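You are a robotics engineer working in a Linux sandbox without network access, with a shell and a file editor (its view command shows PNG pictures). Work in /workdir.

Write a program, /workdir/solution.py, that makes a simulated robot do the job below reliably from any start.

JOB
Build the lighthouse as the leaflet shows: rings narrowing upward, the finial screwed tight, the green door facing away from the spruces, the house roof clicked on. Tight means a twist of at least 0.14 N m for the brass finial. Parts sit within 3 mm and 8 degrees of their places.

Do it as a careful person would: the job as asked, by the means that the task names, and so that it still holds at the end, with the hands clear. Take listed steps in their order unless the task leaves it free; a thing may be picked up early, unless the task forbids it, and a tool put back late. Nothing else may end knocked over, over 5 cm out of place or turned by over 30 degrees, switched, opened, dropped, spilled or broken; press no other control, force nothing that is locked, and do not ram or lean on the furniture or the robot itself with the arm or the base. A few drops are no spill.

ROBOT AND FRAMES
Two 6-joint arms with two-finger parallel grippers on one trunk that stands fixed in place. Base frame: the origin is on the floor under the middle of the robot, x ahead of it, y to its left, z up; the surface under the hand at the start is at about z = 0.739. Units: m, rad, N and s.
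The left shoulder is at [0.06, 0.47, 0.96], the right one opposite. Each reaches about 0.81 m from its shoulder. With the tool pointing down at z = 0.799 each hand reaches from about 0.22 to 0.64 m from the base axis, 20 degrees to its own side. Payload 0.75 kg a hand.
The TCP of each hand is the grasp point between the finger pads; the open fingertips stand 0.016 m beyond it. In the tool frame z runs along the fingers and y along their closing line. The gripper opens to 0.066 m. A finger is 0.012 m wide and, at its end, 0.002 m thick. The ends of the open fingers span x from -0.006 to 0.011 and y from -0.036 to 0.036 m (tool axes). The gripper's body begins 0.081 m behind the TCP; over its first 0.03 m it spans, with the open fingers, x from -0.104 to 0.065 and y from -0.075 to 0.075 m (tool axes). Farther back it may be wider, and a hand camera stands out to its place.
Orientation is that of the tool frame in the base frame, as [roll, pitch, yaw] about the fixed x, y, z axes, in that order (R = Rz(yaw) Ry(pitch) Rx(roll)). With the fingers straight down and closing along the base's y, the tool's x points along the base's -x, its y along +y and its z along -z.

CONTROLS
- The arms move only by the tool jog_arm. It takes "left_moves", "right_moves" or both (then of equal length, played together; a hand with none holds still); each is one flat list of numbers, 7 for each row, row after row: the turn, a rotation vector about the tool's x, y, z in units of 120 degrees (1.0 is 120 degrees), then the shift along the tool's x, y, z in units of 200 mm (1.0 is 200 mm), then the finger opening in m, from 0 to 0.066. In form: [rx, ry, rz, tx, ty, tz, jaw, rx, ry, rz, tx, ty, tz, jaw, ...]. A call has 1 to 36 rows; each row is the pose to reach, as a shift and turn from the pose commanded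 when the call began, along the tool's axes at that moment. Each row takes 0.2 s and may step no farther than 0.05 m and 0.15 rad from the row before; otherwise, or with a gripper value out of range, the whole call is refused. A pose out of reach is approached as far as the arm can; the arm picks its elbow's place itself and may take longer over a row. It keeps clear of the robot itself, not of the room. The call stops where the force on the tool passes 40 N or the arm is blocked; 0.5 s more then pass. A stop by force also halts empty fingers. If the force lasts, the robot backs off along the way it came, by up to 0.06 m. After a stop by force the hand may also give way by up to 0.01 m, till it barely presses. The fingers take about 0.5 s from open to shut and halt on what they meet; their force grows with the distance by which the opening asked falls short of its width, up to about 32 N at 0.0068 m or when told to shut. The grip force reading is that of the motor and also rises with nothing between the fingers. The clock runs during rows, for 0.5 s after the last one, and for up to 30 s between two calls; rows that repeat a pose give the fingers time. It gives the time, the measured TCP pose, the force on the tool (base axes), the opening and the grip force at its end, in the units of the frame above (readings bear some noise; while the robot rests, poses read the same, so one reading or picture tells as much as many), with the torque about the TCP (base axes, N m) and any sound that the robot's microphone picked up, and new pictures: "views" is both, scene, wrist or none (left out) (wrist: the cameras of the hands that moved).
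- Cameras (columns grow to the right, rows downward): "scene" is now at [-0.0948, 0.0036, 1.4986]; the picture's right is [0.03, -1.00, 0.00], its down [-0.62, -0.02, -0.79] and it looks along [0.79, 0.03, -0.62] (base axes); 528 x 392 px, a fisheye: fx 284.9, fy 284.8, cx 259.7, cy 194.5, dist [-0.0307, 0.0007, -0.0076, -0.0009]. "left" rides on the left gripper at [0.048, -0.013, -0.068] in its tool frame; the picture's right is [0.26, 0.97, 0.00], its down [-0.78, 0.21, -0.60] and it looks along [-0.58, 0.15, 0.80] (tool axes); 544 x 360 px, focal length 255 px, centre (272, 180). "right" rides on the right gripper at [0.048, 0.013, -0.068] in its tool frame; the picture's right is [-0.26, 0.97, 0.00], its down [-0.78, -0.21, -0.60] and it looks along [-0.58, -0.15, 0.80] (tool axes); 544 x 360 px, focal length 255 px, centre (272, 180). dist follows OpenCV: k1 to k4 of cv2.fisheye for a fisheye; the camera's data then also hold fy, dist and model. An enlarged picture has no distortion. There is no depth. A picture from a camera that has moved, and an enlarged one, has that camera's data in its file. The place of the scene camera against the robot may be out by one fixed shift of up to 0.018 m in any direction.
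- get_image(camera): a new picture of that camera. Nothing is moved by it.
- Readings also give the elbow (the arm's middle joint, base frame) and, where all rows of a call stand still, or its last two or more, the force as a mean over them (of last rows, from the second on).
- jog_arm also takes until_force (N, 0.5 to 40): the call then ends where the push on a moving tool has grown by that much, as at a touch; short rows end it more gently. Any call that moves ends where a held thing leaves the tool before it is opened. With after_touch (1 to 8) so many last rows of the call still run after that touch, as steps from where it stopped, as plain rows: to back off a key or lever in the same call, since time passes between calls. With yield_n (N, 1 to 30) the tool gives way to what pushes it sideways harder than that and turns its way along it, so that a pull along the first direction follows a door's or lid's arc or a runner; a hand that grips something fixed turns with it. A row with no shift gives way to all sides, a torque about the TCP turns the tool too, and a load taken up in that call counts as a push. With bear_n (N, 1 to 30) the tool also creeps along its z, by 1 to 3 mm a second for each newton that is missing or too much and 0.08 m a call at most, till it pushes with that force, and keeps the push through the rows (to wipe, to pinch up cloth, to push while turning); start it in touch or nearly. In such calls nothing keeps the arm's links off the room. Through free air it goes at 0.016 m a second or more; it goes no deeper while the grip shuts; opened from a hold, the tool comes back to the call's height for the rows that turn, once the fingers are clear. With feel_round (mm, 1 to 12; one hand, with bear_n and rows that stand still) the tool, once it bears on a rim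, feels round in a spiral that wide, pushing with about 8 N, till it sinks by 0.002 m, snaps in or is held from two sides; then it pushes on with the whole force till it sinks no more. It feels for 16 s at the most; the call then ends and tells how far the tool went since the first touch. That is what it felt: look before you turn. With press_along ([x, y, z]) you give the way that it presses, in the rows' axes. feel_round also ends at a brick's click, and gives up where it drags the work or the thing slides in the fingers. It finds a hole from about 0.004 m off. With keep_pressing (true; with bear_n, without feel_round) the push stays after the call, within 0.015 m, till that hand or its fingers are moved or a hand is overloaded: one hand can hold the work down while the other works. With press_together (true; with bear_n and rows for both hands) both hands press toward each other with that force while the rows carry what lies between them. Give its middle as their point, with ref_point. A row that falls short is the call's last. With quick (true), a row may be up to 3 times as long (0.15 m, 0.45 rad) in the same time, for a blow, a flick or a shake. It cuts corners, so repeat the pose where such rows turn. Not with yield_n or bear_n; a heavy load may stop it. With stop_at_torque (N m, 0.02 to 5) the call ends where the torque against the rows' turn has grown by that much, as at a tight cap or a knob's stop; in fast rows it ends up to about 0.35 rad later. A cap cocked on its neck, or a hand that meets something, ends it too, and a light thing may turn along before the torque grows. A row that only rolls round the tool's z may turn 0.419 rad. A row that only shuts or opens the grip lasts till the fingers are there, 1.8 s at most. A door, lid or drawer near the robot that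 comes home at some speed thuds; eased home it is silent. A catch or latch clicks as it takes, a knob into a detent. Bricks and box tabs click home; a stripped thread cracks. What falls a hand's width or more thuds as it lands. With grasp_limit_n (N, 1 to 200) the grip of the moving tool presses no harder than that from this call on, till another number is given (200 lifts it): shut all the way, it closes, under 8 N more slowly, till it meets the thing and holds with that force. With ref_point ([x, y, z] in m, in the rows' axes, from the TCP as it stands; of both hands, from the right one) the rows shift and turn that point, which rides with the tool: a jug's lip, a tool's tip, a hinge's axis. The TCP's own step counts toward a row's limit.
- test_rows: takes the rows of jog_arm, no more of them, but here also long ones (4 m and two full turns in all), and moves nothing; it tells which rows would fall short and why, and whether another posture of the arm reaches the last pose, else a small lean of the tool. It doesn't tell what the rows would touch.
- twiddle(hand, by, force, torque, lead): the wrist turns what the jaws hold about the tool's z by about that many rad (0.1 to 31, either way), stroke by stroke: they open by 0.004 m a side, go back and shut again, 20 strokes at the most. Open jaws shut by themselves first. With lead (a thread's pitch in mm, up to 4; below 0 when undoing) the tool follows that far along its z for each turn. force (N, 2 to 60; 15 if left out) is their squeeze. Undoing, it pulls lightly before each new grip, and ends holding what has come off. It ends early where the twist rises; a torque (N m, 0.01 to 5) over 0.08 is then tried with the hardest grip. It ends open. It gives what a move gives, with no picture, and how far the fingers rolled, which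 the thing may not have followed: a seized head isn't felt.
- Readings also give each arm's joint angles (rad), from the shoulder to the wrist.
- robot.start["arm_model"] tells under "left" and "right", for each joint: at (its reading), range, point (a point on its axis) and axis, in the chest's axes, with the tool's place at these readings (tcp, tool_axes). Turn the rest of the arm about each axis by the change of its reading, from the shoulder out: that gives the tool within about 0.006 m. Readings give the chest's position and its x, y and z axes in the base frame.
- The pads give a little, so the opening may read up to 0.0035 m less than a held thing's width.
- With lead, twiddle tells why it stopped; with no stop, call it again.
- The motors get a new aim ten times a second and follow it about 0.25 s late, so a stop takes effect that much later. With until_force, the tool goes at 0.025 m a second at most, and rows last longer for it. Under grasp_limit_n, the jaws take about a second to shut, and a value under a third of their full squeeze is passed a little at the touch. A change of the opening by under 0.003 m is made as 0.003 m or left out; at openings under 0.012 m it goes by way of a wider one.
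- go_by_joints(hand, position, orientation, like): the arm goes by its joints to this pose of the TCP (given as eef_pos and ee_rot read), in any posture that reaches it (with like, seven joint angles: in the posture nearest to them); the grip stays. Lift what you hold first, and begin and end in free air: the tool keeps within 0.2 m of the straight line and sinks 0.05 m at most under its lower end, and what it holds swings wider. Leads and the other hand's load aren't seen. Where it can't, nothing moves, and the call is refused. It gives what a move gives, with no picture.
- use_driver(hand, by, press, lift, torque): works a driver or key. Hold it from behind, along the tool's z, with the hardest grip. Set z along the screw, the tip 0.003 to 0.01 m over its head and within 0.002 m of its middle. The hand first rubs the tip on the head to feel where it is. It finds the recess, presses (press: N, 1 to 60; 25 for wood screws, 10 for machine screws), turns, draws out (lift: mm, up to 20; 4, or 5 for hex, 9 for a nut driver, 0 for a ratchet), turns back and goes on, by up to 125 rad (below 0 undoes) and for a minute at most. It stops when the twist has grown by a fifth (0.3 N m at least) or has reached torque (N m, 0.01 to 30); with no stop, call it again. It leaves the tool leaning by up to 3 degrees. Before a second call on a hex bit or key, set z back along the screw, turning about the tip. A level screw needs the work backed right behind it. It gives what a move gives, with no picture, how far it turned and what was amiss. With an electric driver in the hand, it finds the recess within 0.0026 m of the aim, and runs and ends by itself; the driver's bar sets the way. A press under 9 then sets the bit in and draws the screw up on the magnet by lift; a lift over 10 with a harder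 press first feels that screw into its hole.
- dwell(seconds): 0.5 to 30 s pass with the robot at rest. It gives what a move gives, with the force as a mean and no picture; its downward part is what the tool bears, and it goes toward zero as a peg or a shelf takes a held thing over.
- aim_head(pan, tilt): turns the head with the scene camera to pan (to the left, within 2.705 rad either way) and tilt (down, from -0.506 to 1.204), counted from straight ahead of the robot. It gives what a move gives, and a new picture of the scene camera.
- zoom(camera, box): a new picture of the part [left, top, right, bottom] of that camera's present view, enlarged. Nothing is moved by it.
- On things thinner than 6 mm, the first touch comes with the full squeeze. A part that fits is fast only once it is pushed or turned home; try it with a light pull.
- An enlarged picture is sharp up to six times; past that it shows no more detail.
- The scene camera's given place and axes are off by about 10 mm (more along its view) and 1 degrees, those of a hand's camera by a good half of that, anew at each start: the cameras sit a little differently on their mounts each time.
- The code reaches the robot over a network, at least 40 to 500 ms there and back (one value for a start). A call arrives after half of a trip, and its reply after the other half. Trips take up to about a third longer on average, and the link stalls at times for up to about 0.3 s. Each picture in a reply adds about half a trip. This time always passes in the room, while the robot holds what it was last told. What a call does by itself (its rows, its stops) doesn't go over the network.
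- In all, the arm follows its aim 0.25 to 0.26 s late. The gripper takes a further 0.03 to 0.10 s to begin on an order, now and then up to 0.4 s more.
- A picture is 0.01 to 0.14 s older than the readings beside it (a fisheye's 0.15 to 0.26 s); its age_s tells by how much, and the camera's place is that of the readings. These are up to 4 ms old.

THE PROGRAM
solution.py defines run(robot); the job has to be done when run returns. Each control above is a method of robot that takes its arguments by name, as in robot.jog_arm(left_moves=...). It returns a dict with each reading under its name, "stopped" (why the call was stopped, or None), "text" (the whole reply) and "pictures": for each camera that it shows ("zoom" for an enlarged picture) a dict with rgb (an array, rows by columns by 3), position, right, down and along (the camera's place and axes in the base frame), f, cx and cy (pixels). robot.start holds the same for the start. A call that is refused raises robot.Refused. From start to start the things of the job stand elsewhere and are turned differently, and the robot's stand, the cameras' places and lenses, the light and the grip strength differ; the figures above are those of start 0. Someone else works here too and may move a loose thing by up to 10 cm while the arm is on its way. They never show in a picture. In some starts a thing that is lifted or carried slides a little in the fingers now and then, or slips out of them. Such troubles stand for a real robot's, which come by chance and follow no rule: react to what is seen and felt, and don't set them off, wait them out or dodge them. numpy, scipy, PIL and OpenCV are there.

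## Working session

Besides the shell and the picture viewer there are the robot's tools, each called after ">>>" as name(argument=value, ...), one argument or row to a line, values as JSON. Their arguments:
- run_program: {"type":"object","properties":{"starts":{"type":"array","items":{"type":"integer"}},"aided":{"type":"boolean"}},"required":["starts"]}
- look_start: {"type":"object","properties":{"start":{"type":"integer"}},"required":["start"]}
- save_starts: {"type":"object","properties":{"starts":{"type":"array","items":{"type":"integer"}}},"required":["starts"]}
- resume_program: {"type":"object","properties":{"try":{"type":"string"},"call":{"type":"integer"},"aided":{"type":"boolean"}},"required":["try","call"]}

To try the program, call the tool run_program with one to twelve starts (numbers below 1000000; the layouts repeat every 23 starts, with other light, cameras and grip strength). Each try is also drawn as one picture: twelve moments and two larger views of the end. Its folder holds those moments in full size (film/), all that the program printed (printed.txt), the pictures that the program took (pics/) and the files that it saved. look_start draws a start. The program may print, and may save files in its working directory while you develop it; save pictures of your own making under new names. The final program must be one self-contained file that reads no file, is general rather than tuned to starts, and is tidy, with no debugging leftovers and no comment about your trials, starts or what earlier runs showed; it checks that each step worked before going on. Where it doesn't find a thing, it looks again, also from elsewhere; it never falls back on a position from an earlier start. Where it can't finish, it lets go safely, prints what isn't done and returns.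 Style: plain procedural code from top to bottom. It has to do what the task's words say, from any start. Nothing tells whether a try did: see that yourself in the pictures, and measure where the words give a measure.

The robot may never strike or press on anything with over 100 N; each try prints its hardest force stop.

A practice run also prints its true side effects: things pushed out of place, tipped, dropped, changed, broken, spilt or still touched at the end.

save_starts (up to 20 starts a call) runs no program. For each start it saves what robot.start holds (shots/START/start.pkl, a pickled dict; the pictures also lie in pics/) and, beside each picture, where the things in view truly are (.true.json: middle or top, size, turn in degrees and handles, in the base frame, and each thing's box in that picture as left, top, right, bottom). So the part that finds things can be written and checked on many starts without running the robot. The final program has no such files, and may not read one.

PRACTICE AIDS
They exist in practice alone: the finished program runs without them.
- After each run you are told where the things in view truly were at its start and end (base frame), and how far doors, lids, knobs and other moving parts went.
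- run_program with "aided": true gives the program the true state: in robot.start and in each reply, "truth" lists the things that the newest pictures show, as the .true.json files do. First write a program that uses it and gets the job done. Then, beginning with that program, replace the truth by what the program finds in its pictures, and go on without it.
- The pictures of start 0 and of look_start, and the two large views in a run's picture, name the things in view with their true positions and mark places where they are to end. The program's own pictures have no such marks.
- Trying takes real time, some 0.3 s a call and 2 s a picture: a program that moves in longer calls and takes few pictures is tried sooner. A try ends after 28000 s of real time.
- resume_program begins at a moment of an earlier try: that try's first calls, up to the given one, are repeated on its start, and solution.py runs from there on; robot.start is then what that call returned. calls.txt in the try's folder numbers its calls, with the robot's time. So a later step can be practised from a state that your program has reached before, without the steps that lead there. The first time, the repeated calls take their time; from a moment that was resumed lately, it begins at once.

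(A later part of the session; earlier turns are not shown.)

```bash
cd /workdir && cat src/22_kit.py src/52_parts.py
```

```text
# ---------------------------------------------------------------- the kit, in mm at full size

USUAL_SIZE = 0.96
DECK, ROD_STEP, ROD_TOP, POCKET_DEPTH, MAT_THICKNESS = 22.6, 216.6, 227, 5, 18
ROD, BELL_HOLE, HOUSE_POCKET, SHED_POCKET = (-79, 31.4), (-63, -56.6), (11, -26.6), (87, -38.6)
SPRUCE_HOLES = [(11, 59.4), (59, 57.4), (99, 23.4)]


def ledge_mesh():
    corners = [(-125.3, 57.6), (-128.7, -33.2), (-93.1, -82.4), (18.5, -88.4), (111.4, -74.7), (128.8, -17.4),
               (123.1, 51.2), (74.9, 87.4), (-70.4, 89.5)]
    levels = [(0, 0, 3.8), (1, 0, 3.8), (1, 0, DECK - 2.5), (1, 1.75, DECK), (0, 0, DECK)]
    slab = loft([np.insert(k * rounded(corners, 20, inset), 2, z, 1) for k, inset, z in levels], [SHADE, SHADE, STONE, STONE])
    holes = [lathe([(0, DECK), (8.5, DECK), (6.5, DECK - 1), (0, DECK - 1)], [STONE, STONE, DARK], at, 16)
             for at in [BELL_HOLE, *SPRUCE_HOLES]]
    floor = DECK - POCKET_DEPTH
    pockets = [block([(0, 0, DECK), (l + 2, w + 2, DECK), (l, w, DECK - 1), (l, w, floor), (0, 0, floor)],
                     [STONE, STONE, SHADE, SHADE], at) for l, w, at in ((57.6, 41.4, HOUSE_POCKET), (31.8, 25.5, SHED_POCKET))]
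    return join(slab, MAST, *map(dent, holes + pockets))


def mat_mesh():
    mesh = block([(0, 0, 0), (260, 250, 0), (260, 250, MAT_THICKNESS), (0, 0, MAT_THICKNESS)], [DARK, DARK, MAT])
    return showing(mesh, mesh['V'][mesh['edges'], 2].min(1) > 0)


def leaflet_mesh(a, b):
    """The leaflet on its stand, leaning back from the line between a and b."""
    back = unit(np.cross(b - a, Z))
    ring = np.array([0 * Z, 280 * Z + 150 * back, 170 * back])
    return loft([end / MM + ring * k + ring.mean(0) * (1 - k) for end, k in ((a, 0), (a, 1), (b, 1), (b, 0))], SHADE)


def fingers_mesh(gap):
    sections = [(-66, -25, 30, 6.3, 28), (-57, -25, 32, 6.3, 28), (-42.6, -21.1, 20.7, 5.1, 26.3), (16, -1.3, 8.9, 0, 0.5)]
    rings = np.array([[(a, inner, z), (b, inner, z), (b, outer, z), (a, outer, z)] for z, a, b, inner, outer in sections])
    rings = np.array([rings[0] * 0 + rings[0].mean(0), *rings, rings[0] * 0 + rings[-1].mean(0)]) + Y * gap / 2 / MM
    mesh = join(loft(rings, DARK), loft(rings[:, ::-1] * [1, -1, 1], DARK))
    return {**mesh, 'sharp': mesh['sharp'] & False}


def house_mesh():
    walls = block([(0, 0, 0.3), (56, 40, 0.3), (56, 40, 35.8), (30.8, 18.6, 35.8), (30.8, 18.6, 26), (0, 0, 26)], WHITE)
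    windows = [patch(side * x, y, 21, 7.7, 11, DARK) for side in (-1, 1) for x, y in ((16, -20.1), (12, 20.1))]
    return join(walls, patch(0, -20.1, 14, 10.8, 24, GREEN), *windows)


def shed_mesh():
    walls = block([(0, 0, 0), (30, 24, 0), (30, 24, 24), (0, 0, 24)], WHITE)
    doors = [patch(0, y, 9.1, 5.6, 16.8, RED) for y in (-12.5, 12.5)]
    return join(walls, *doors, prism([(-14, 24), (14, 24), (14, 26.7), (0, 37), (-14, 26.7)], 31, BLACK))


def roof_mesh():
    body = prism([(-23, 0), (23, 0), (23, 7.7), (0, 23.4), (-23, 7.7)], 58, RED)
    mouth = np.array([(1, 0, 23.4), (1, 1, 19), (-1, 1, 19), (-1, 0, 23.4), (-1, -1, 19), (1, -1, 19)]) * [6.45, 6.45, 1]
    flue = loft([mouth * 0 + Z * 23.4, mouth, mouth * [1, 1, 0] + Z * 5, mouth * 0 + Z * 5], RED)
    flue['N'][:6] *= -1
    flue['sharp'] &= flue['sides'].max(1) >= 6
    return join(body, flue, block([(0, 0, -8), (30, 18, -8), (30, 18, 0), (0, 0, 0)], RED))


def window_mesh():
    bars = [lathe([(0, 2), (0.1, 2), (0.1, 26), (0, 26)], WIRE, 16.8 * about_z[:2], 3)
            for about_z in (turn(Z * k * np.pi / 4)[0] for k in range(8))]
    return join(hoop(33.8, 1.2), hoop(33.8, 26.8), *bars, *(hoop(d, z, GLASS) for d in (28, 34) for z in (0, 28)))


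def ring_mesh(k):
    return tube([(54 - 2.8 * k, 0.3), (51.2 - 2.8 * k, 20.7)], (RED, WHITE)[k % 2])


MAST = lathe([(0, DECK), (9.8, DECK), (9.8, 211.9), (5.8, ROD_STEP), (5.8, 226), (3.8, ROD_TOP), (0, ROD_TOP)], BRASS, ROD, 24)
LEDGE = ledge_mesh()
PAD = mat_mesh()
LEDGE_RIM, PAD_RIM = (ConvexHull(mesh['V'][:, :2]).equations for mesh in (LEDGE, PAD))
RINGS = [f'{size} {colour} ring' for size in ('large', 'medium', 'small') for colour in ('red', 'white')]
MESHES = {
    'bell post': lathe([(0, 0), (4.2, 0), (6.2, 1), (6.2, 12), (16, 12), (16, 31.6), (9, 35), (5.2, 35), (5.2, 41.5), (21.6, 41.5),
                        (15.7, 45.7), (12.5, 55.3), (5.7, 59.4), (0, 59.4)], [WOOD] * 3 + [WHITE] * 4 + [BLACK] + [BRASS] * 5, n=24),
    'spruce': lathe([(0, 0), (4.4, 0), (6.2, 1), (6.2, 12), (11, 12), (11, 19.2), (28, 19.2), (28, 29.3), (18.6, 39.3), (23, 39.3),
                     (22.2, 45.3), (13.2, 55.2), (16, 55.2), (1.8, 73.6), (0, 73.6)], [WOOD] * 3 + [BARK] * 2 + [GREEN] * 9, n=24),
    'shed': shed_mesh(),
    'house': house_mesh(),
    'roof': roof_mesh(),
    'chimney': block([(0, 0, 0), (11.7, 11.7, 0), (11.7, 11.7, 34), (7.1, 7.1, 34), (0, 0, 34)], [BRICK] * 3 + [BLACK]),
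    'plinth': tube([(58, 0.5), (55.5, 11.7)], GREY),
    **{name: ring_mesh(k) for k, name in enumerate(RINGS)},
    'gallery': join(tube([(51.4, 0), (53, 8)], [BLACK, DARK] * 2), hoop(51, 13.4), hoop(51, 18.4)),
    'lens': tube([(24.4, 0.3), (26, 6), (26, 18), (24.4, 23.7)], AMBER),
    'window': window_mesh(),
    'dome': creased(tube([(42, 0.3), (42, 8), (19.1, 19.8)], RED), 8),
    'finial': lathe([(0, 9), (7, 9), (7, 0), (22, 0), (22, 11), (7.5, 12.9), (11.6, 14.8), (13.8, 18.6), (11.9, 22.1), (6.9, 24.6),
                     (0, 25.5)], [SHEEN] * 4 + [BRASS] * 6),
}
BLURRED = {**MESHES, 'gallery': lathe([(0, 0), (53, 0), (53, 19.5), (0, 19.5)], [BLACK, DARK, BLACK])}


# ---------------------------------------------------------------- the parts, in the leaflet's order

ROUND = 24
PEGGED = ('bell post', 'spruce', 'roof')
REVERSIBLE = ('lens', 'window')
HOUSE_FOOT = DECK - POCKET_DEPTH
# Name, place on the ledge, height there, depth of its socket, turns that leave it as it was,
# and grips (closing axis, width, height, reluctance).
STEPS = [
    ('bell post', BELL_HOLE, DECK - 12, 12, ROUND, [(Y, 16, 23, 0), (Y, 18, 45, 3)]),
    *[('spruce', hole, DECK - 12, 12, ROUND, [(Y, 28, 25, 0), (Y, 22.6, 42, 1.5), (Y, 15, 57, 4)]) for hole in SPRUCE_HOLES],
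    ('shed', SHED_POCKET, HOUSE_FOOT, POCKET_DEPTH, 2, [(X, 30.5, 17, 0), (Y, 28, 25, 1), (Z, 37, 18.5, 2)]),
    ('house', HOUSE_POCKET, HOUSE_FOOT, POCKET_DEPTH, 1, [(Y, 40, 20, 0), (X, 56, 20, 0), (Z, 36, 18, 2)]),
    ('roof', HOUSE_POCKET, HOUSE_FOOT + 36, 8, 2, [(X, 58, 9, 0), (Y, 46, 4, 1)]),
    ('chimney', HOUSE_POCKET, HOUSE_FOOT + 43.3, 16, 4, [(Y, 11.7, 26, 0), (Y, 11.7, 14, 1), (Z, 34, 17, 2)]),
    ('plinth', ROD, DECK, 0, ROUND, [(Y, 57, 6, 0)]),
    *[(name, ROD, DECK + 12 + 21 * k, 0, ROUND, [(Y, 53 - 2.8 * k, 10, 0)]) for k, name in enumerate(RINGS)],
    ('gallery', ROD, DECK + 138, 0, ROUND, [(Y, 53, 6, 0)]),
    ('lens', ROD, DECK + 146, 0, ROUND, [(Y, 26, 14, 0), (Z, 24, 12, 2)]),
    ('window', ROD, DECK + 146, 24, ROUND, [(Y, 34, 17, 0), (Z, 28, 14, 4)]),
    ('dome', ROD, DECK + 174, 0, ROUND, [(Y, 42, 4, 0)]),
    ('finial', ROD, DECK + 194, 10, ROUND, [(Y, 22, 5.5, 0), (Y, 13.6, 18.6, 3), (Z, 25, 12.5, 5)]),
]


def faces_of(V, is_round):
    """The directions that point down when corners V, given from their centre of weight, rest firmly on a table."""
    normals = ConvexHull(V).equations[:, :3]
    if is_round:
        normals = np.outer(norm(normals[:, :2], axis=1), X) + normals * Z
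    tipped = about(2, np.arange(8) * np.pi / 4) @ unit(Z + 0.5 * X)
    faces = []
    for n in sorted(normals, key=lambda n: (V @ n).max()):
        if all(n @ face < 0.98 for face in faces) and (V @ shortest_turn(Z, n) @ tipped.T).max(0).min() > (V @ n).max() - 0.3 * MM:
            faces.append(n)
    return faces


def new_part(step, size):
    name, at, height, socket, turns, grips = step
    mesh, blurred = (dict(meshes[name], V=meshes[name]['V'] * size) for meshes in (MESHES, BLURRED))
    a, b, c = mesh['V'][mesh['F']].transpose(1, 0, 2)
    area = norm(np.cross(b - a, c - a), axis=1)
    middle = area @ (a + b + c) / 3 / area.sum() * Z
    grasps, widths, costs = grasps_of(grips, size)
    if name == 'window':  # the hand's camera can hardly make out a glass tube that it sees end on
        costs += 2.5 * (np.abs(grasps[:, 2, :3] @ [-0.55, 0, 0.83]) > 0.92)
    openings = np.minimum(np.ptp(mesh['V'] @ grasps[:, :3, 1].T, axis=0) + 0.012, WIDE)
    faces = [face for face in faces_of(mesh['V'] - middle, turns == ROUND) if face[2] < 0.9 or name not in REVERSIBLE]
    return SimpleNamespace(
        name=name, mesh=mesh, blurred=blurred, middle=middle, radius=norm(mesh['V'] - middle, axis=1).max(),
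        paints=np.flatnonzero(np.bincount(mesh['paint'], area * ~np.isin(mesh['paint'], (SHEEN, DARK, GLASS))) > 0.25 * area.sum()),
        shell=shell(mesh['V'], 2 * MM), faces=faces, round=turns == ROUND,
        seat=np.array([*at, height]) * MM * size, socket=(socket or ROD_STEP - height) * MM * size, on_rod=at == ROD, boxy=height == HOUSE_FOOT,
        turns=pose(about(2, np.arange(turns) * 2 * np.pi / turns)), grasps=grasps, widths=widths, openings=openings, costs=costs,
        T=None, seen=[], missed=[], base=None, fast=name not in ('roof', 'finial'), done=False)


def new_kit(size):
    parts = [new_part(step, size) for step in STEPS]
    for below, part in zip(parts, parts[1:]):
        if (below.seat[:2] == part.seat[:2]).all():
            part.base = below
    return parts


# ---------------------------------------------------------------- finding the parts


def slabs(w):
    """Pose, outline and height of the ledge and the mats."""
    return [(w.ledge, LEDGE_RIM, DECK * MM), *((T, PAD_RIM, MAT_THICKNESS * MM) for T in w.mats)]


def outside(rim, points):
    """How far points lie outside an outline."""
    return (points[:, :2] @ rim[:, :2].T + rim[:, 2]).max(1)


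def grounded(w, part, T, eye):
    """The poses on the line of sight from eye through T at which a part can rest, by how little they cut into things."""
    ray = apply(T, part.middle) - eye
    foot = apply(T, part.shell)[:, 2].min() - w.table
    sinks = {0, part.socket} if T[2, 2] > 0.9 and part.name in PEGGED else {0}
    options = []
    for on, sink in [(None, 0), *itertools.product(range(3), sinks)]:
        level = 0 if on is None else slabs(w)[on][2] * w.size - sink
        U = shifted(T, ray * (level - foot) / ray[2])
        cut = 0
        for k, (slab, rim, top) in enumerate(slabs(w)):
            points = apply(inv(slab) @ U, part.middle[None] if k == on else part.shell)
            beyond = outside(rim, points)
            cut = max(cut, beyond[0] if k == on else np.minimum(-beyond, top - points[:, 2]).max())
        options.append((cut, U))
    goal = goal_of(w, part)
    U = shifted(T, ray * ((goal[:2, 3] - eye[:2]) @ ray[:2] / (ray[:2] @ ray[:2]) - 1))
    if norm(apply(U, part.middle)[:2] - goal[:2, 3]) < 0.6 * part.radius and -0.02 < (U - goal)[2, 3] < entry(w, part) + 0.02:
        options = [option for option in options if not part.on_rod or norm((option[1] - goal)[:2, 3]) > 0.7 * part.radius]
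        options += [(0, shifted(U, ray * (height - (U - goal)[2, 3]) / ray[2])) for height in {0, part.socket, max((U - goal)[2, 3], 0)}]
    options.sort(key=lambda option: option[0])
    return [U for cut, U in options if cut < options[0][0] + 4 * MM]


def screens(w, pic, part, T):
    """What may hide a part near T in a picture, with poses in the camera's frame."""
    eye, C = pic['camera'][:3, 3], inv(pic['camera'])
    ray = unit(apply(T, part.middle) - eye)
    near = [(other.mesh, other.T) for other in w.parts if other is not part and other.T is not None
            and norm(np.cross(apply(other.T, other.middle) - eye, ray)) < 0.07]
    return [*pic.get('screens', []), *((mesh, C @ U) for mesh, U in [(LEDGE, w.ledge), *((PAD, mat) for mat in w.mats), *near])]


def fit_part(w, part, pics, T, tilt, height, reaches=(8, 5, 3), aside=6 * MM):
    """Fits a part to pictures, of which the last is trusted most; tilt, height and aside tell how far T may be off."""
    def moved(x):
        return nudged(T @ pose(p=part.middle), x) @ pose(p=-part.middle)

    sights = [dict(pic=pic, mesh=part.mesh, others=screens(w, pic, part, T), count=120,
                   place=lambda x, C=inv(pic['camera']), earlier=pic is not pics[-1]: C @ shifted(moved(x), earlier * x[6:]))
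              for pic in pics]
    x = fit(sights, [aside, aside, height, tilt, tilt, 0.2] + [2 * MM] * 3, reaches)[0]
    score = 0.8 * part.radius * (T[2, 2] > 0.8 and not any('hand' in pic for pic in pics))  # from afar, upright is likelier
    for s in sights:
        line, (alike, area) = s['line'], filling(s['pic'], part.mesh, s['place'](x), s['others'])
        score += (s['hit'] - 0.55).sum() * line['spacing'] * line['pixel'] + (alike - 0.9) * area / (5 * MM)
        support = s['support'] * min(1, 3 * line['share']) * min(1, alike / 0.7)
    return SimpleNamespace(T=moved(x), support=support, score=score, sights=sights)


def lookalikes(part, T):
    """The poses in which the part has nearly the same outline as at T."""
    turns = [about(2, np.pi / 8) if part.name in REVERSIBLE else about(0, np.pi)]
    if part.boxy:
        turns = [R for R in CUBE_TURNS if np.trace(R) < 2]
    return [T @ pose(R, part.middle - R @ part.middle) for R in turns]


def likeliest(expected, rivals):
    """The expected fit, unless a rival is clearly better."""
    return best_of([expected, *(rival for rival in rivals if rival.score > expected.score + 6 * MM)])


def levelled(part, T):
    """T turned onto the nearest face of the part."""
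    down = -T[2, :3]
    faces = np.array([-Z, *part.faces]) @ about(2, part.round * np.arctan2(down[1], down[0])).T
    return T @ pose(shortest_turn(faces[np.argmax(faces @ down)], down), part.middle) @ pose(p=-part.middle)


def slid(w, part, pic, T):
    """T moved a little along the table, to where it goes best with a picture."""
    U = pic['camera'] @ slide(pic, part.mesh, inv(pic['camera']) @ T, 7 * MM, 0, screens(w, pic, part, T), 8)[1]
    return on_ray(U, pic['camera'], T[2, 3])


def refine(w, part, pics, T):
    """The resting pose near T that explains the pictures best; flat on a face, unless it clearly leans."""
    eye = pics[0]['camera'][:3, 3]
    free = best_of(fit_part(w, part, pics, V, 0.15, MM) for U in grounded(w, part, T, eye) for V in (U, slid(w, part, pics[-1], U)))
    free = likeliest(free, (fit_part(w, part, pics, V, 0.15, MM) for U in lookalikes(part, free.T) for V in grounded(w, part, U, eye)))
    flat = best_of(fit_part(w, part, pics, V, 1e-4, 0.7 * MM) for U in grounded(w, part, levelled(part, free.T), eye)
                   for V in (U, slid(w, part, pics[-1], U)))
    return flat if flat.support > free.support - 0.04 and flat.score > 0.8 * free.score else free


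def attitudes(part, effort):
    """Turns to try for a part: upright; then on each of its faces; then any."""
    any_way = [about(2, spin) @ about(1, tilt) @ Z for tilt in np.arange(20, 180, 20) * DEG
               for spin in ([0] if part.round else np.arange(0, 360 / len(part.turns), 45) * DEG)]
    for down in ([-Z], [face for face in part.faces if face[2] > -0.99], any_way)[effort]:
        count = int(1 + 19 * abs(down[0])) if part.round else (24, 24, 16)[effort]
        for heading in np.arange(count if effort or part.round else count // len(part.turns)) * 2 * np.pi / count:
            yield about(2, heading) @ shortest_turn(down, -Z)


def explained(w, pic):
    """The pixels that show the fingers or known parts, and the paints of the ledge and the leaflet."""
    C = inv(pic['camera'])
    canvas = np.full(pic['rgb'].shape[:2], 255, np.uint8)
    things = [*pic.get('screens', []), *((part.mesh, C @ part.T) for part in w.parts if part.T is not None)]
    for mesh, T in sorted(things, key=lambda thing: -thing[1][2, 3]):
        paint_map(pic, mesh, T, canvas)
    shown = (canvas != 255) & (likeness(pic['tone'], np.minimum(canvas, WIRE)) + (canvas >= DARK) > 0.1)
    return shown, paint_map(pic, LEDGE, C @ w.ledge, paint_map(pic, leaflet_mesh(*w.leaflet), C))


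def seeds(w, pic, paint, known, count):
    """Points over the table where a picture shows patches of a paint that nothing known explains."""
    if paint == WIRE:
        shown = np.minimum(cv2.morphologyEx(pic['tone'][2], cv2.MORPH_BLACKHAT, np.ones((7, 7))), 0.6) * 3
    else:
        shown = likeness(pic['tone'], paint) * (1 - (known[1] == STONE) * likeness(pic['tone'], STONE))
    taken = cv2.dilate(np.uint8(known[0] | (known[1] == (SHADE if paint >= WHITE else BRASS))), np.ones((5, 5)))
    shown, points = top_view({**pic, 'rgb': np.pad((shown * (1 - taken))[3:-3, 3:-3], 3)}, w.table + 0.025)
    blob = (cv2.GaussianBlur(shown, (0, 0), 4 if paint >= WHITE else 2.2) - cv2.GaussianBlur(shown, (0, 0), 16)) * w.tabletop
    out = []
    while len(out) < count and blob.max() > 0.08:
        out.append(points.reshape(-1, 3)[blob.argmax()])
        blob[norm(points - out[-1], axis=2) < 0.024] = 0
    return out


def search(w, part, pic, seed, effort):
    """The likeliest poses of a part round a seed."""
    C, eye = inv(pic['camera']), pic['camera'][:3, 3]
    others = screens(w, pic, part, pose(p=seed))
    others = [other for other in others if hidden(apply(C, seed + 0.02 * np.array([X, -X, Y, -Y])), *other).any()]
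    tries = sorted((slide(pic, part.blurred, C @ pose(R, seed - R @ part.middle), 0.01 + part.radius / 2, 0, others, 9)
                    for R in attitudes(part, effort)), key=lambda tried: -tried[0])
    return [fit_part(w, part, [pic], T, 0.2, 2 * MM, (10, 6, 4, 3)) for score, rough in tries[:4 + effort] if score > 0.2
            for T in grounded(w, part, pic['camera'] @ rough, eye)]


def is_new(w, pic, known, part, T):
    """Whether a part at T is in its place, or a fair share of it lies outside the pixels that are known."""
    covered = sample(np.float32(known[0]), project(pic, apply(T, part.shell[None] * 0.8 + 0.2 * part.middle))).mean()
    return covered < 0.6 or sits(part, T, goal_of(w, part), 8 * MM, 10 * DEG)


def misses(part, T):
    """How often a hand has sought the part at T in vain."""
    return sum(norm(apply(T - U, part.middle)) < 0.012 for U in part.missed)


def find_parts(w, pic, wanted=None):
    """Looks in a picture for the parts whose place is unknown, for a wanted one also round its goal; the clearest are taken first."""
    pic['tone'] = tone(pic['rgb'])
    offers = []
    for effort, enough in enumerate((0.8, 0.75, 0.7 if 'hand' in pic else 0.55)):
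        missing = {part.name: part for part in w.parts if part.T is None}
        known = explained(w, pic)
        spots = {paint: seeds(w, pic, paint, known, 2 + 2 * sum(paint in part.paints for part in w.parts if part.T is None))
                 for paint in {paint for part in missing.values() for paint in part.paints}}
        offers += [(part.name, found) for part in missing.values() for paint in part.paints for seed in spots[paint]
                   for found in search(w, part, pic, seed, effort)]
        if wanted and wanted.T is None:
            offers += [(wanted.name, found) for height in (0, wanted.socket)
                       for found in search(w, wanted, pic, apply(goal_of(w, wanted), wanted.middle + height * Z), effort)]
        for name, found in sorted(offers, key=lambda offer: -offer[1].score):
            part = next((part for part in [wanted, *w.parts] if part and part.name == name and part.T is None), None)
            if part and found.support > enough - 0.1 and found.score > 0 and is_new(w, pic, known, part, found.T):
                found = refine(w, part, [pic], found.T)
                if found.support > min(enough + 0.1 * misses(part, found.T), 0.85) and is_new(w, pic, known, part, found.T):
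                    part.T, part.seen, part.found, part.effort = found.T, [pic], found, effort
                    known = explained(w, pic)


def review(w, pic):
    """Finds the mats anew if they have moved, and forgets the places of the parts that a picture from the head does not show there."""
    C = inv(w.head)
    things = [(LEDGE, C @ w.ledge), *((part.mesh, C @ part.T) for part in w.parts if part.T is not None)]
    for k, mat in enumerate(w.mats):
        found = fit_flat(pic, PAD, mat, others=things)
        if found.score < 0.6:
            found = best_of([found, fit_mat(pic, find_mats(pic, w.ledge)[k])])
        w.mats[k] = found.T
    w.furniture = furniture(w)
    for part in w.parts:
        if part.T is not None and not (part.done and part.on_rod):
            found = fit_part(w, part, [pic], part.T, 0.02, MM, (5, 3))
            if found.support < (0.4 if part.done else 0.55) and found.sights[0]['line']['share'] > 0.5:
                part.T, part.done = None, False
```

```bash
cd /workdir && cat exp/head.py; ls exp runs; cat exp/full.py ed.py tt.sh
```

```text
import pickle, time, os, sys, traceback, builtins
cv2.setNumThreads(1)
np.set_printoptions(linewidth=200, suppress=True, precision=1)
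CAP = [1500, 4200, 2]; LOG = []; TR = open('trace.txt', 'a', buffering=1) if os.getcwd() != '/workdir' else None; T0 = time.time(); SHORT = []
def tr(*a): builtins.print(len(LOG) - 1, *a, file=TR)
def print(*a): tr('PRINT', *a); SHORT.append(f'{len(LOG) - 1} ' + ' '.join(map(str, a))[:70])
def extra(r):
    return ' | '.join(l for l in r['text'].split('\n') if not l.startswith(('time_s', 'left_', 'right_', 'left joints', 'right joints', 'chest', 'head pan', 'taken', 'stops so')) and 'times; it has' not in l)
class Logged:
    def __init__(s, robot):
        s.r = robot; s.start = robot.start; s.Refused = robot.Refused; LOG.append(('start', {}, s.slim(robot.start), 0))
    def slim(s, r):
        r = dict(r); r['pictures'] = {c: {k: v for k, v in p.items() if k != 'rgb'} for c, p in r.get('pictures', {}).items()}; return r
    def __getattr__(s, name):
        def f(**kw):
            t = time.time()
            if len(LOG) > CAP[0] or t - T0 > CAP[1] or sum('NOT DONE' in x for x in SHORT) >= CAP[2]: raise SystemError('cap')
            try: r = getattr(s.r, name)(**kw)
            except s.Refused as e: LOG.append((name, kw, dict(text='REFUSED ' + str(e), pictures={}), 0)); tr('REFUSED', name, e); raise
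            LOG.append((name, kw, s.slim(r), time.time() - t))
            if extra(r): tr('   ~', name, extra(r)[:300])
            return r
        return f
def light(pic): return {k: (np.uint8(np.clip(v, 0, 255)) if k == 'rgb' else v) for k, v in pic.items() if isinstance(k, str) and k != 'tone'}
def save(w, name):
    seen = [p.seen for p in w.parts]
    for p in w.parts: p.seen = [1] * len(p.seen); p.found = None
    big = [{k: vars(p).pop(k) for k in ('mesh', 'blurred', 'shell', 'grasps', 'widths', 'costs')} for p in w.parts]
    pickle.dump({k: v for k, v in vars(w).items() if k not in ('robot', 'reply', 'furniture', 'lens')}, open(name, 'wb'))
    for p, s, b in zip(w.parts, seen, big): p.seen = s; vars(p).update(b)
    if not os.path.exists('scene.pkl') and any(seen): pickle.dump((w.lens, light(next(s for s in seen[::-1] if s)[0])), open('scene.pkl', 'wb'))
def restore(robot, folder, call):
    w = SimpleNamespace(**pickle.load(open(f'{folder}/w{call}.pkl', 'rb')), robot=robot); w.furniture = furniture(w)
    w.lens, scene = pickle.load(open(f'{folder}/scene.pkl', 'rb')); scene['rgb'] = np.float32(scene['rgb']); fresh = new_kit(w.size)
    for p in w.parts:
        q = next(q for q in fresh if q.name == p.name and norm(q.seat[:2] - p.seat[:2]) < .005)
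        vars(p).update({k: v for k, v in vars(q).items() if k not in ('T', 'seen', 'base', 'done')}); p.seen = [scene] * len(p.seen[:1])
    if robot: note(w, robot.start if 'left_eef_pos' in robot.start else robot.dwell(seconds=0.5))
    return w
def auto(robot):
    import glob; now = robot.dwell(seconds=0.5)
    for d in sorted(glob.glob('/workdir/runs/0[1-9]*') + glob.glob('/workdir/runs/[1-9]*'))[::-1]:
        if os.path.exists(d + '/scene.pkl') and os.path.exists(d + '/log.pkl'):
            L = pickle.load(open(d + '/log.pkl', 'rb'))
            for k in sorted(int(f.split('/w')[-1][:-4]) for f in glob.glob(d + '/w[0-9]*.pkl')):
                r = next(l[2] for l in L[k::-1] + [(0, 0, now)] if 'time_s' in l[2])
                if -1 < now['time_s'] - r['time_s'] < 40 and r is not now and all(norm(np.subtract(r[h + '_eef_pos'], now[h + '_eef_pos'])) < .002 for h in HANDS): tr('restored', d, k); return restore(robot, d, k)
IMS = []
def shot(sights, text):
    for pic in {id(s['pic']): s['pic'] for s in sights}.values():
        S = [s for s in sights if s['pic'] is pic]; uv = np.concatenate([s['line']['uv'] for s in S]); size = 240
        if len(uv): c = (uv.min(0) + uv.max(0)) / 2; half = (uv.max(0) - uv.min(0)).max() / 2 + 20
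        else: c = np.array(pic['rgb'].shape[1::-1]) / 2; half = c[0]
        k = size / 2 / half; A = np.array([[k, 0, size / 2 - k * c[0]], [0, k, size / 2 - k * c[1]]])
        im = cv2.warpAffine(pic['rgb'], A, (size, size), flags=cv2.INTER_LINEAR).clip(0, 255).astype(np.uint8)
        for s in S:
            for p, hh in zip(s['line']['uv'], s['hit']):
                q = A @ [*p, 1]; cv2.circle(im, (int(q[0] * 16), int(q[1] * 16)), 9, (0, 255, 255) if hh > 0.5 else (255, 0, 255), -1, cv2.LINE_AA, 4)
        cv2.putText(im, f'{len(LOG) - 1} {text}', (3, 14), 0, 0.42, (255, 255, 0), 1, cv2.LINE_AA); IMS.append((len(LOG) - 1, text, cv2.imencode('.jpg', im)[1]))
def diff(T, U, at=0 * Z): return f'{(apply(T, at) - apply(U, at)) / MM} {turn_vector(T @ inv(U)) / DEG}'
def wrap(name, before=None, after=None):
    f = globals()[name]
    def g(*a, **k):
        b = before(*a, **k) if before else None; r = f(*a, **k)
        if after: after(r, b, *a, **k)
        return r
    globals()[name] = g
def _mount(w, part): tr('=====', part.name, f'{time.time() - T0:.0f}s'); save(w, f'w{len(LOG) - 1}.pkl'); return len(LOG)
wrap('mount', _mount, lambda r, b, w, part: None if part.done else print('NOT DONE', part.name))
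def _plan(r, b, w, part):
    d = ''
    for choice, a, b in r[1]:
        h, k, A = leg_of(part, a, choice); B = leg_of(part, b, choice)[2]; d += f' g{k // 528}.{k % 6}{h[0]}{np.arccos(np.clip(-A[2, 2], -1, 1)) / DEG * np.sign(A[2, 0]):.0f}>{np.arccos(np.clip(-B[2, 2], -1, 1)) / DEG * np.sign(B[2, 0]):.0f}' + ('R' if b.seat is None else f'G{(b.T - goal_of(w, part))[2, 3] / MM:.0f}' if b.seat is part else 'H')
    tr('plan', part.name, f'{r[0]:.1f}', d)
wrap('plan', None, _plan)
def _refine(r, b, w, part, pics, T):
    if 'hand' in pics[-1]: tr('inspect', diff(r.T, T, part.middle), f'{r.support:.2f} tilt {np.arccos(min(r.T[2, 2], 1)) / DEG:.0f}'); shot(r.sights[-1:], f'insp {r.support:.2f}')
wrap('refine', None, _refine)
wrap('find_parts', lambda w, *a: [p for p in w.parts if p.T is None], lambda r, b, w, *a: [(tr('found', p.name, None if p.T is None else f'{p.T[:3, 3] / MM} tilt {np.arccos(min(p.T[2, 2], 1)) / DEG:.0f} {p.found.support:.2f}'), p.T is None or shot(p.found.sights, 'found ' + p.name)) for p in b])
wrap('grip', None, lambda r, b, w, arm, jaw, *a: tr('grip', jaw, a, f'gap {arm.gap / MM:.1f}', 'off', (inv(links(arm.hand, arm.aim)[0]) @ arm.tcp)[:3, 3] / MM, 'F', arm.force))
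wrap('look_in_hand', lambda w, arm, *a: arm.held, lambda r, b, w, arm, part, pic: (tr('inhand', diff(arm.held, b, part.middle), f'{r.support:.2f}'), shot(r.sights, f'hand {r.support:.2f}')))
wrap('look_at_seat', None, lambda r, b, w, arm, *a: (tr('seat', diff(r.change, np.eye(4), arm.tcp[:3, 3]), [(len(s['hit']), round(float(s['support']), 2)) for s in r.sights]), shot(r.sights, 'seat')))
REF = [np.eye(4)]
def _enter(w, arm, *a): REF[0] = next(x for x in a if isinstance(x, np.ndarray)); tr('enter q', np.round(arm.q, 2).tolist(), f'give {give_of(arm) / MM:.2f}')
wrap('enter', _enter); wrap('set_down', _enter)
wrap('approach', None, lambda r, b, w, arm, T, h: tr('  appr', (arm.tcp - REF[0])[:3, 3] / MM, 'aim', (T - REF[0])[:2, 3] / MM, 'rot', turn_vector(arm.tcp @ inv(T)) / DEG, 'F', arm.force))
wrap('onward', None, lambda r, b, w, arm, s, *a: tr('  on', np.round(np.sum(s, 0)[2] / MM, 1), (arm.tcp - REF[0])[:3, 3] / MM, 'lag', round((arm.tcp - links(arm.hand, arm.aim)[0])[2, 3] / MM, 1), 'F', arm.force))
wrap('sits', None, lambda r, b, part, T, goal, *a: tr('sits', r, diff(T, goal, part.middle)))
wrap('watch_ledge', None, lambda r, b, w: r > .7 * MM and (print if r > 3 * MM else tr)(f'ledge moved {r / MM:.1f}'))
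wrap('confirm', None, lambda r, b, w, arm, part: (tr('confirm', part.done, [round(float(s['support']), 2) for s in r.sights]), shot(r.sights, f'conf {part.done}'), part.done or print('unconfirmed', part.name)))
wrap('calibrate', None, lambda r, b, w, *a: tr('calibrated', w.size, w.table, *[a.flaws * 1e3 for a in w.arms.values()]))
def state(w, arm, text): tr(text, (arm.tcp - links(arm.hand, arm.aim)[0])[:3, 3] / MM, 'rot', turn_vector(arm.tcp @ inv(links(arm.hand, arm.aim)[0])) / DEG, 'F', arm.force, 'M', np.round(arm.torque, 2).tolist(), f'roll {-arm.torque @ arm.tcp[:3, 2]:.3f} gap {arm.gap / MM:.1f} grip', w.reply[arm.hand + '_grip_force'])
wrap('swing', None, lambda r, b, w, arm, axis, angle, *a, **k: state(w, arm, f'  swing {angle / DEG:.0f}'))
wrap('let_go', lambda w, arm, *a: state(w, arm, 'let go'))
wrap('straddle', None, lambda r, b, w, arm, part, T: tr('straddle', (part.T - goal_of(w, part))[:3, 3] / MM, 'in tool', (inv(arm.tcp) @ part.T)[:3, 3] / MM))
wrap('stroke_for', None, lambda r, b, w, part: tr('stroke', r[0].hand, f'lean {np.arccos(-r[1][2, 2]) / DEG:.0f} angle {r[2] / DEG:.0f}', np.round(joints_for(r[0].hand, r[1]), 2).tolist()))
def _tow(r, b, w):
    if r:
        A, B = links(r[0].hand, r[1][[3, -1]])[0]; TOW[:] = [B @ inv(A) @ w.ledge]; tr('tow', r[0].hand, diff(B, A), f'over {overreach(w, w.ledge):.2f}>{overreach(w, TOW[0]):.2f}')
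def _tow0(w):
    if TOW: tr('towed off by', diff(w.ledge, TOW.pop(), np.array([*ROD, 0]) * MM), [round(float(norm((goal_of(w, w.parts[-1])[:3, 3] - SHOULDER[h])[:2])), 3) for h in HANDS])
TOW = []; wrap('tow_for', _tow0, _tow)
wrap('is_caught', None, lambda r, b, w, arm: tr('caught', r, truth(w, 'finial')))
def truth(w, name): return [(t['centre'], t['yaw'], t['tilt']) for t in w.reply.get('truth', []) if name in t['name']]
wrap('nip_up', None, lambda r, b, w, arm, *a: tr('tight', r, arm.play * 1e3))
wrap('tighten', lambda w, part: (tr('saved'), save(w, f'w{len(LOG) - 1}.pkl')))
CASES = []
def snap(name):
    def f(w, *a):
        part = next(x for x in a if hasattr(x, 'seat') and hasattr(x, 'mesh')); arm = next((x.hand for x in a if hasattr(x, 'flaws')), None)
        CASES.append(dict(name=name, call=len(LOG) - 1, part=[p is part for p in w.parts].index(True), hand=arm, ledge=w.ledge, mats=list(w.mats),
                          parts=[dict(T=p.T, done=p.done, fast=p.fast, missed=list(p.missed), seen=[s.get('call') for s in p.seen]) for p in w.parts],
                          held={h: x.held for h, x in w.arms.items()}))
    wrap(name, f)
for _n in ('inspect', 'look_in_hand', 'confirm', 'locate', 'take'): snap(_n)
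wrap('scene_picture', None, lambda r, b, *a: r.update(call=len(LOG) - 1))
def guarded(body):
    def run(robot):
        try: body(Logged(robot))
        except Exception: tr(traceback.format_exc()); SHORT.append(traceback.format_exc()[-500:])
        pickle.dump(LOG, open('log.pkl', 'wb')); pickle.dump(IMS, open('ims.pkl', 'wb')); pickle.dump(CASES, open('cases.pkl', 'wb')); TR.flush()
        builtins.print(f'{len(LOG)} calls {time.time() - T0:.0f}s;', '; '.join(SHORT)[-900:])
    return run
run = guarded(run)
exp:
base.py
e1.py
e10.py
e2.py
e3.py
e4.py
e5.py
e6.py
e7.py
e8.py
e9.py
fin1.py
fin2.py
full.py
head.py
nofin.py
proto.py

runs:
002_start0
003_start0
003_start1
003_start2
003_start6
004_start0
004_start1
004_start10
004_start11
004_start2
004_start3
004_start4
004_start5
004_start6
004_start7
004_start8
004_start9
005_start3
006_start3
006_start7
007_start0
007_start2
008_start0
008_start1
009_start1
010_start1
011_start1
012_start1
013_start1
014_start0
014_start7
015_start1
015_start11
015_start6
015_start8
016_start1
016_start10
016_start3
016_start7
017_start3
018_start1
018_start10
018_start5
018_start7
019_start0
019_start3
019_start5
019_start7
020_start2
020_start4
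020_start6
020_start9
021_start1
021_start10
021_start11
021_start8
CAP[:] = [2200, 5000, 2]
def sub(f,a,b,n=1):
    import glob; f=(glob.glob(f'/workdir/src/{f}*') or [f])[0]
    s=open(f).read(); assert s.count(a)>=1,(f,a); assert n==0 or s.count(a)==n,(f,a,s.count(a)); open(f,'w').write(s.replace(a,b))
def redef(name,new):
    """replace top-level function name by new text"""
    import glob,re
    for f in glob.glob('/workdir/src/*.py'):
        s=open(f).read(); m=re.search(r'^def %s\(.*?(?=^\S|\Z)'%name,s,re.S|re.M)
        if m: open(f,'w').write(s[:m.start()]+(new.strip('\n')+'\n\n\n' if new.strip() else '')+s[m.end():]); return
    raise KeyError(name)
#!/bin/bash
# tt.sh RUN from to [width] [exclude-regex]
awk -v a=$2 -v b=$3 '$1>=a && $1<=b' /workdir/runs/*$1/trace.txt | grep -Ev "${5:-XXXX}" | sed 's/  */ /g; s/\[ /[/g; s/\. / /g; s/\.\]/]/g' | cut -c1-${4:-120}
```

```bash
cd /workdir && for r in 021_start1 021_start8 021_start10 021_start11; do echo == $r; grep -E "=====" runs/$r/trace.txt | awk '{printf "%s:%s:%s ", $1, $3, $NF}'; echo; done; ./tt.sh 021_start10 0 9999 150 | awk '/===== roof/,/===== chimney/' | head -90
```

```text
== 021_start1
83:bell:193s 183:shed:386s 265:house:528s 295:spruce:573s 329:spruce:626s 377:spruce:714s 440:roof:835s 472:chimney:893s 510:plinth:955s 543:large:1044s 577:large:1131s 610:medium:1202s 643:medium:1276s 746:small:1667s 798:small:1911s 830:gallery:1992s 864:lens:2124s 909:window:2261s 940:dome:2369s 975:finial:2481s 
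== 021_start8
86:shed:220s 173:spruce:387s 207:bell:439s 242:spruce:501s 281:house:577s 344:spruce:676s 378:roof:737s 417:chimney:800s 454:plinth:855s 529:large:1008s 683:large:1431s 716:medium:1509s 762:medium:1619s 795:small:1691s 839:small:1876s 870:gallery:1959s 913:lens:2158s 947:window:2272s 1008:dome:2640s 1067:finial:2838s 
== 021_start10
86:spruce:209s 177:shed:382s 207:house:428s 282:spruce:571s 340:bell:685s 373:spruce:748s 408:roof:822s 912:chimney:1926s 945:plinth:1979s 978:large:2053s 1013:large:2158s 1053:medium:2289s 1092:medium:2438s 1141:small:2602s 1174:small:2698s 1208:gallery:2792s 1244:lens:2902s 1280:window:3010s 1333:dome:3359s 1367:finial:3443s 1669:house:4234s 
== 021_start11
85:spruce:211s 193:spruce:419s 279:shed:580s 325:spruce:662s 358:house:720s 390:bell:769s 432:roof:845s 464:chimney:895s 502:plinth:956s 534:large:1034s 604:large:1208s 639:medium:1304s 688:medium:1409s 722:small:1502s 782:small:1644s 814:gallery:1715s 848:lens:1819s 880:window:1914s 914:dome:2084s 949:finial:2193s 
408 ===== roof 822s
408 plan roof 3.0 g1.3r-15>-15G0
410 inspect [-2.7 -1.5 1.6] [-0 -0 -0.4] 0.89 tilt 0
410 plan roof 2.8 g1.3r-22>-22G0
416 grip 0.0 () gap 42.9 off [-0.1 0.1 -0.1] F [-4.1 -1.4 1.4]
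417 on 15.0 [238.2 -331.3 -3.3] lag -0.9 F [-1 1.2 -2.4]
418 on 25.0 [237.4 -331.5 21.3] lag -1.4 F [0.3 0 -3.2]
420 inhand [-0.3 -0.1 0.8] [0 -0 0.4] 0.89
420 seat [0.3 -0.4 0.8] [0.2 0.1 -0 ] [(90, 0.87), (58, 0.74)]
422 inhand [0.1 -0 -0 ] [0 0.1 0.1] 0.89
422 seat [1.1 0.3 0.1] [0.1 0.3 0.1] [(66, 0.78), (48, 0.76)]
422 enter q [1.01, 0.87, 1.01, -0.02, 0.86, 0.04] give 1.48
425 appr [0.7 1.5 3.1] aim [0 0] rot [0.1 0.2 0.2] F [-3.4 -5.1 0.8]
426 on -3.0 [1.1 0.4 -1.2] lag -0.7 F [0.9 1.1 0.7]
427 on -3.0 [1 0.6 -2.3] lag 1.2 F [0.3 2.4 10.5]
430 appr [0.2 1.9 3 ] aim [-0.3 1.2] rot [-0.1 -0.1 -0.1] F [-2.5 -4.8 1 ]
431 on -3.0 [-0.5 2.1 -0.8] lag -0.3 F [0.7 1.1 2.9]
432 on 0.0 [0.2 0.3 -2.5] lag -2.0 F [-1.8 -3 -0.4]
433 on -3.0 [0.1 -0.8 -5.6] lag -2.2 F [1.9 1.5 0.8]
434 on -5.9 [0.5 -0 -6.6] lag 2.8 F [-1.4 0 5.2]
435 on -5.9 [0.9 0.7 -6.7] lag 8.5 F [-2.9 -3.5 9.4]
436 on -5.9 [1.4 1.5 -7.3] lag 13.9 F [-7.9 -10.2 16 ]
437 on -6.0 [2.9 3.7 -7.3] lag 19.8 F [-6.6 -11 17.4]
438 on -6.0 [4.2 5.3 -7.4] lag 25.8 F [-6.8 -10 19.5]
439 on -6.1 [5.6 7.5 -7.6] lag 31.7 F [-4.6 -5.3 20.1]
440 on -6.1 [6.2 8.7 -7.4] lag 38.0 F [-5.9 -10.5 21.6]
441 on -6.2 [9.7 13.6 -8.4] lag 43.2 F [-4.9 -7.5 23.3]
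442 on -6.3 [11.8 16.9 -9.2] lag 48.7 F [-3.9 -5.1 23.3]
443 on -6.4 [13.6 19.4 -10.6] lag 53.7 F [-2.6 -3.1 22.8]
444 on -6.5 [9.6 12.7 -40 ] lag 30.8 F [-3.2 -3.4 21.3]
445 on 57.8 [-0.5 -0.2 -19 ] lag -6.0 F [-0.4 -0.4 -2.9]
446 inhand [0 0 0] [0 -0 -0] 0.11
446 seat [0.9 1.9 -0 ] [-0.7 0.7 0.3] [(92, 0.25), (104, 0.74)]
448 inhand [0 0 0] [0 -0 -0] 0.10
448 seat [0.4 1 0.6] [-0.2 0.2 -0 ] [(53, 0.13), (65, 0.61)]
448 enter q [1.01, 0.89, 0.99, -0.01, 0.88, 0.03] give 1.47
451 appr [-0.1 0.5 3 ] aim [0 0] rot [0.2 -0.3 0 ] F [-0.1 0.2 0.4]
452 on -3.0 [-0.3 -0.6 -2.5] lag -2.0 F [-1.7 -3.7 0.3]
453 on -2.9 [-0.2 -1.5 -5.6] lag -2.2 F [-1.2 -1 0.4]
454 on -5.9 [-0.6 -2.2 -9 ] lag 0.3 F [0.7 0.5 1.4]
455 on -5.9 [-0.5 -1.9 -15.1] lag 0.1 F [0.9 0.7 0.8]
456 on 32.5 [0.8 -0.7 16.5] lag -0.8 F [0.4 0 -3.3]
457 inhand [0 0 0] [0 -0 -0] 0.11
457 seat [0.7 1.5 0.4] [-0.1 0 0.1] [(66, 0.19), (58, 0.68)]
459 inhand [0 0 0] [0 -0 -0] 0.11
459 seat [-0 0.4 0.7] [-0.3 0.2 0 ] [(52, 0.11), (58, 0.69)]
459 enter q [1.01, 0.87, 1.01, -0.02, 0.88, 0.04] give 1.47
462 appr [-1.7 -0.9 -0.2] aim [-0.3 -0.4] rot [-0 0.3 -0.1] F [-1.8 -4.8 0.3]
463 on -2.9 [-1.3 -1.8 -3.3] lag -2.9 F [-3.1 -5.4 0.7]
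464 on -5.8 [-0.9 -1.4 -8.2] lag -1.9 F [-1.7 -2.2 0.4]
465 on -5.9 [-0.3 -0.2 -11.9] lag 0.2 F [-1.5 -1.8 0.2]
466 on -5.9 [0.4 0.2 -17 ] lag 1.0 F [-0.4 0.7 1.1]
467 on 34.3 [0.4 0.7 16.3] lag 0.0 F [0.7 0.2 -2.9]
468 inhand [0 0 0] [0 -0 -0] 0.11
468 seat [0.3 2.7 -0.7] [0.1 -0.2 0.4] [(67, 0.19), (58, 0.68)]
470 inhand [0 0 0] [0 -0 -0] 0.12
470 seat [0.9 2.5 -0.4] [0.2 -0.1 0.3] [(66, 0.18), (57, 0.67)]
470 enter q [1.01, 0.88, 0.99, -0.01, 0.88, 0.03] give 1.48
473 appr [-0.2 -0 1.8] aim [0 0] rot [-0.1 -0 0 ] F [-2 -3.7 0.1]
474 on -3.0 [-0.3 1.3 -0.5] lag -0.0 F [-2.7 -5.2 -0.1]
475 on -3.0 [-0.4 1 -2.8] lag 0.7 F [1.1 0.7 0.3]
476 on -3.0 [-0.6 1 -4.4] lag 2.1 F [1.1 1 1.3]
477 on -6.0 [-0.1 1.4 -8.7] lag 3.7 F [0.2 1 1 ]
478 on -6.0 [-0.6 0.6 -17 ] lag 1.4 F [-0.7 -1.1 2 ]
479 on 35.3 [1.4 1.8 16.9] lag -0.1 F [-0.1 -0.3 -2 ]
479 PRINT roof: it does not go in
484 inhand [0 0 0] [0 -0 -0] 0.14
485 enter q [0.34, 0.57, 1.62, 0.41, 0.69, -1.0] give 0.98
487 appr [1.2 0.4 6.2] aim [0 0] rot [0 -0.4 0.1] F [0 -0.1 0.5]
488 on -1.9 [0.9 0.1 2.2] lag 0.2 F [1.6 0.4 0.6]
489 on -1.9 [0.5 -0 -0.9] lag -1.0 F [-0.5 -1.4 1.1]
490 on -1.9 [-0.1 -0.5 -2.9] lag -1.1 F [0.3 0.3 0.3]
490 let go [-0.1 -0.5 -1.1] rot [-0.1 -0.3 0.1] F [0.3 0.3 0.3] M [-0.01, 0.09, 0.05] roll 0.018 gap 37.0 grip 31.9
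492 grip 0.06354231202309737 () gap 63.8 off [-0.7 -0.5 -0 ] F [2.8 1 -0.6]
497 plan roof 2.1 g1.1r-23>-22G0
499 inspect [-2.7 -5.9 -0.9] [-5 4.2 1.5] 0.51 tilt 6
499 plan roof 2.2 g1.1r-16>-22G0
505 grip 0.0 () gap 37.2 off [0.5 -1.3 0.3] F [-2.6 -1.2 0.9]
506 on 15.0 [-0.3 -3.4 8.5] lag -0.1 F [0.9 1.4 -2.7]
507 on 25.0 [-1.7 -3.6 33.6] lag 0.0 F [0.7 1 -3.3]
509 inhand [3.5 1.5 -17 ] [3.8 -2.4 1.6] 0.50
509 seat [0.5 8.7 2.3] [-1.3 -0 -0.5] [(114, 0.54), (54, 0.36)]
511 inhand [0.1 -0.1 -0.3] [0.3 0 -0 ] 0.51
511 seat [2.7 3.3 -0.4] [1.3 -1 0.5] [(68, 0.52), (37, 0.79)]
511 enter q [0.98, 0.99, 0.84, 0.07, 0.96, -0.05] give 1.50
514 appr [0.9 -0.8 1.8] aim [0 0] rot [0.1 -0.3 -0.3] F [-1.8 -3.8 0.9]
515 on -3.1 [-1.7 -0.9 -2.3] lag -1.7 F [-2.4 -3.3 1.1]
516 on -3.0 [-1.2 0.6 -6.6] lag -3.0 F [-4.3 -5.6 -0.6]
517 on -6.1 [-1.3 0.7 -7.9] lag 1.8 F [-0.5 -0.3 1.5]
518 on -6.1 [-1.2 0.7 -14.6] lag 1.3 F [-0.9 -0.9 0.4]
```

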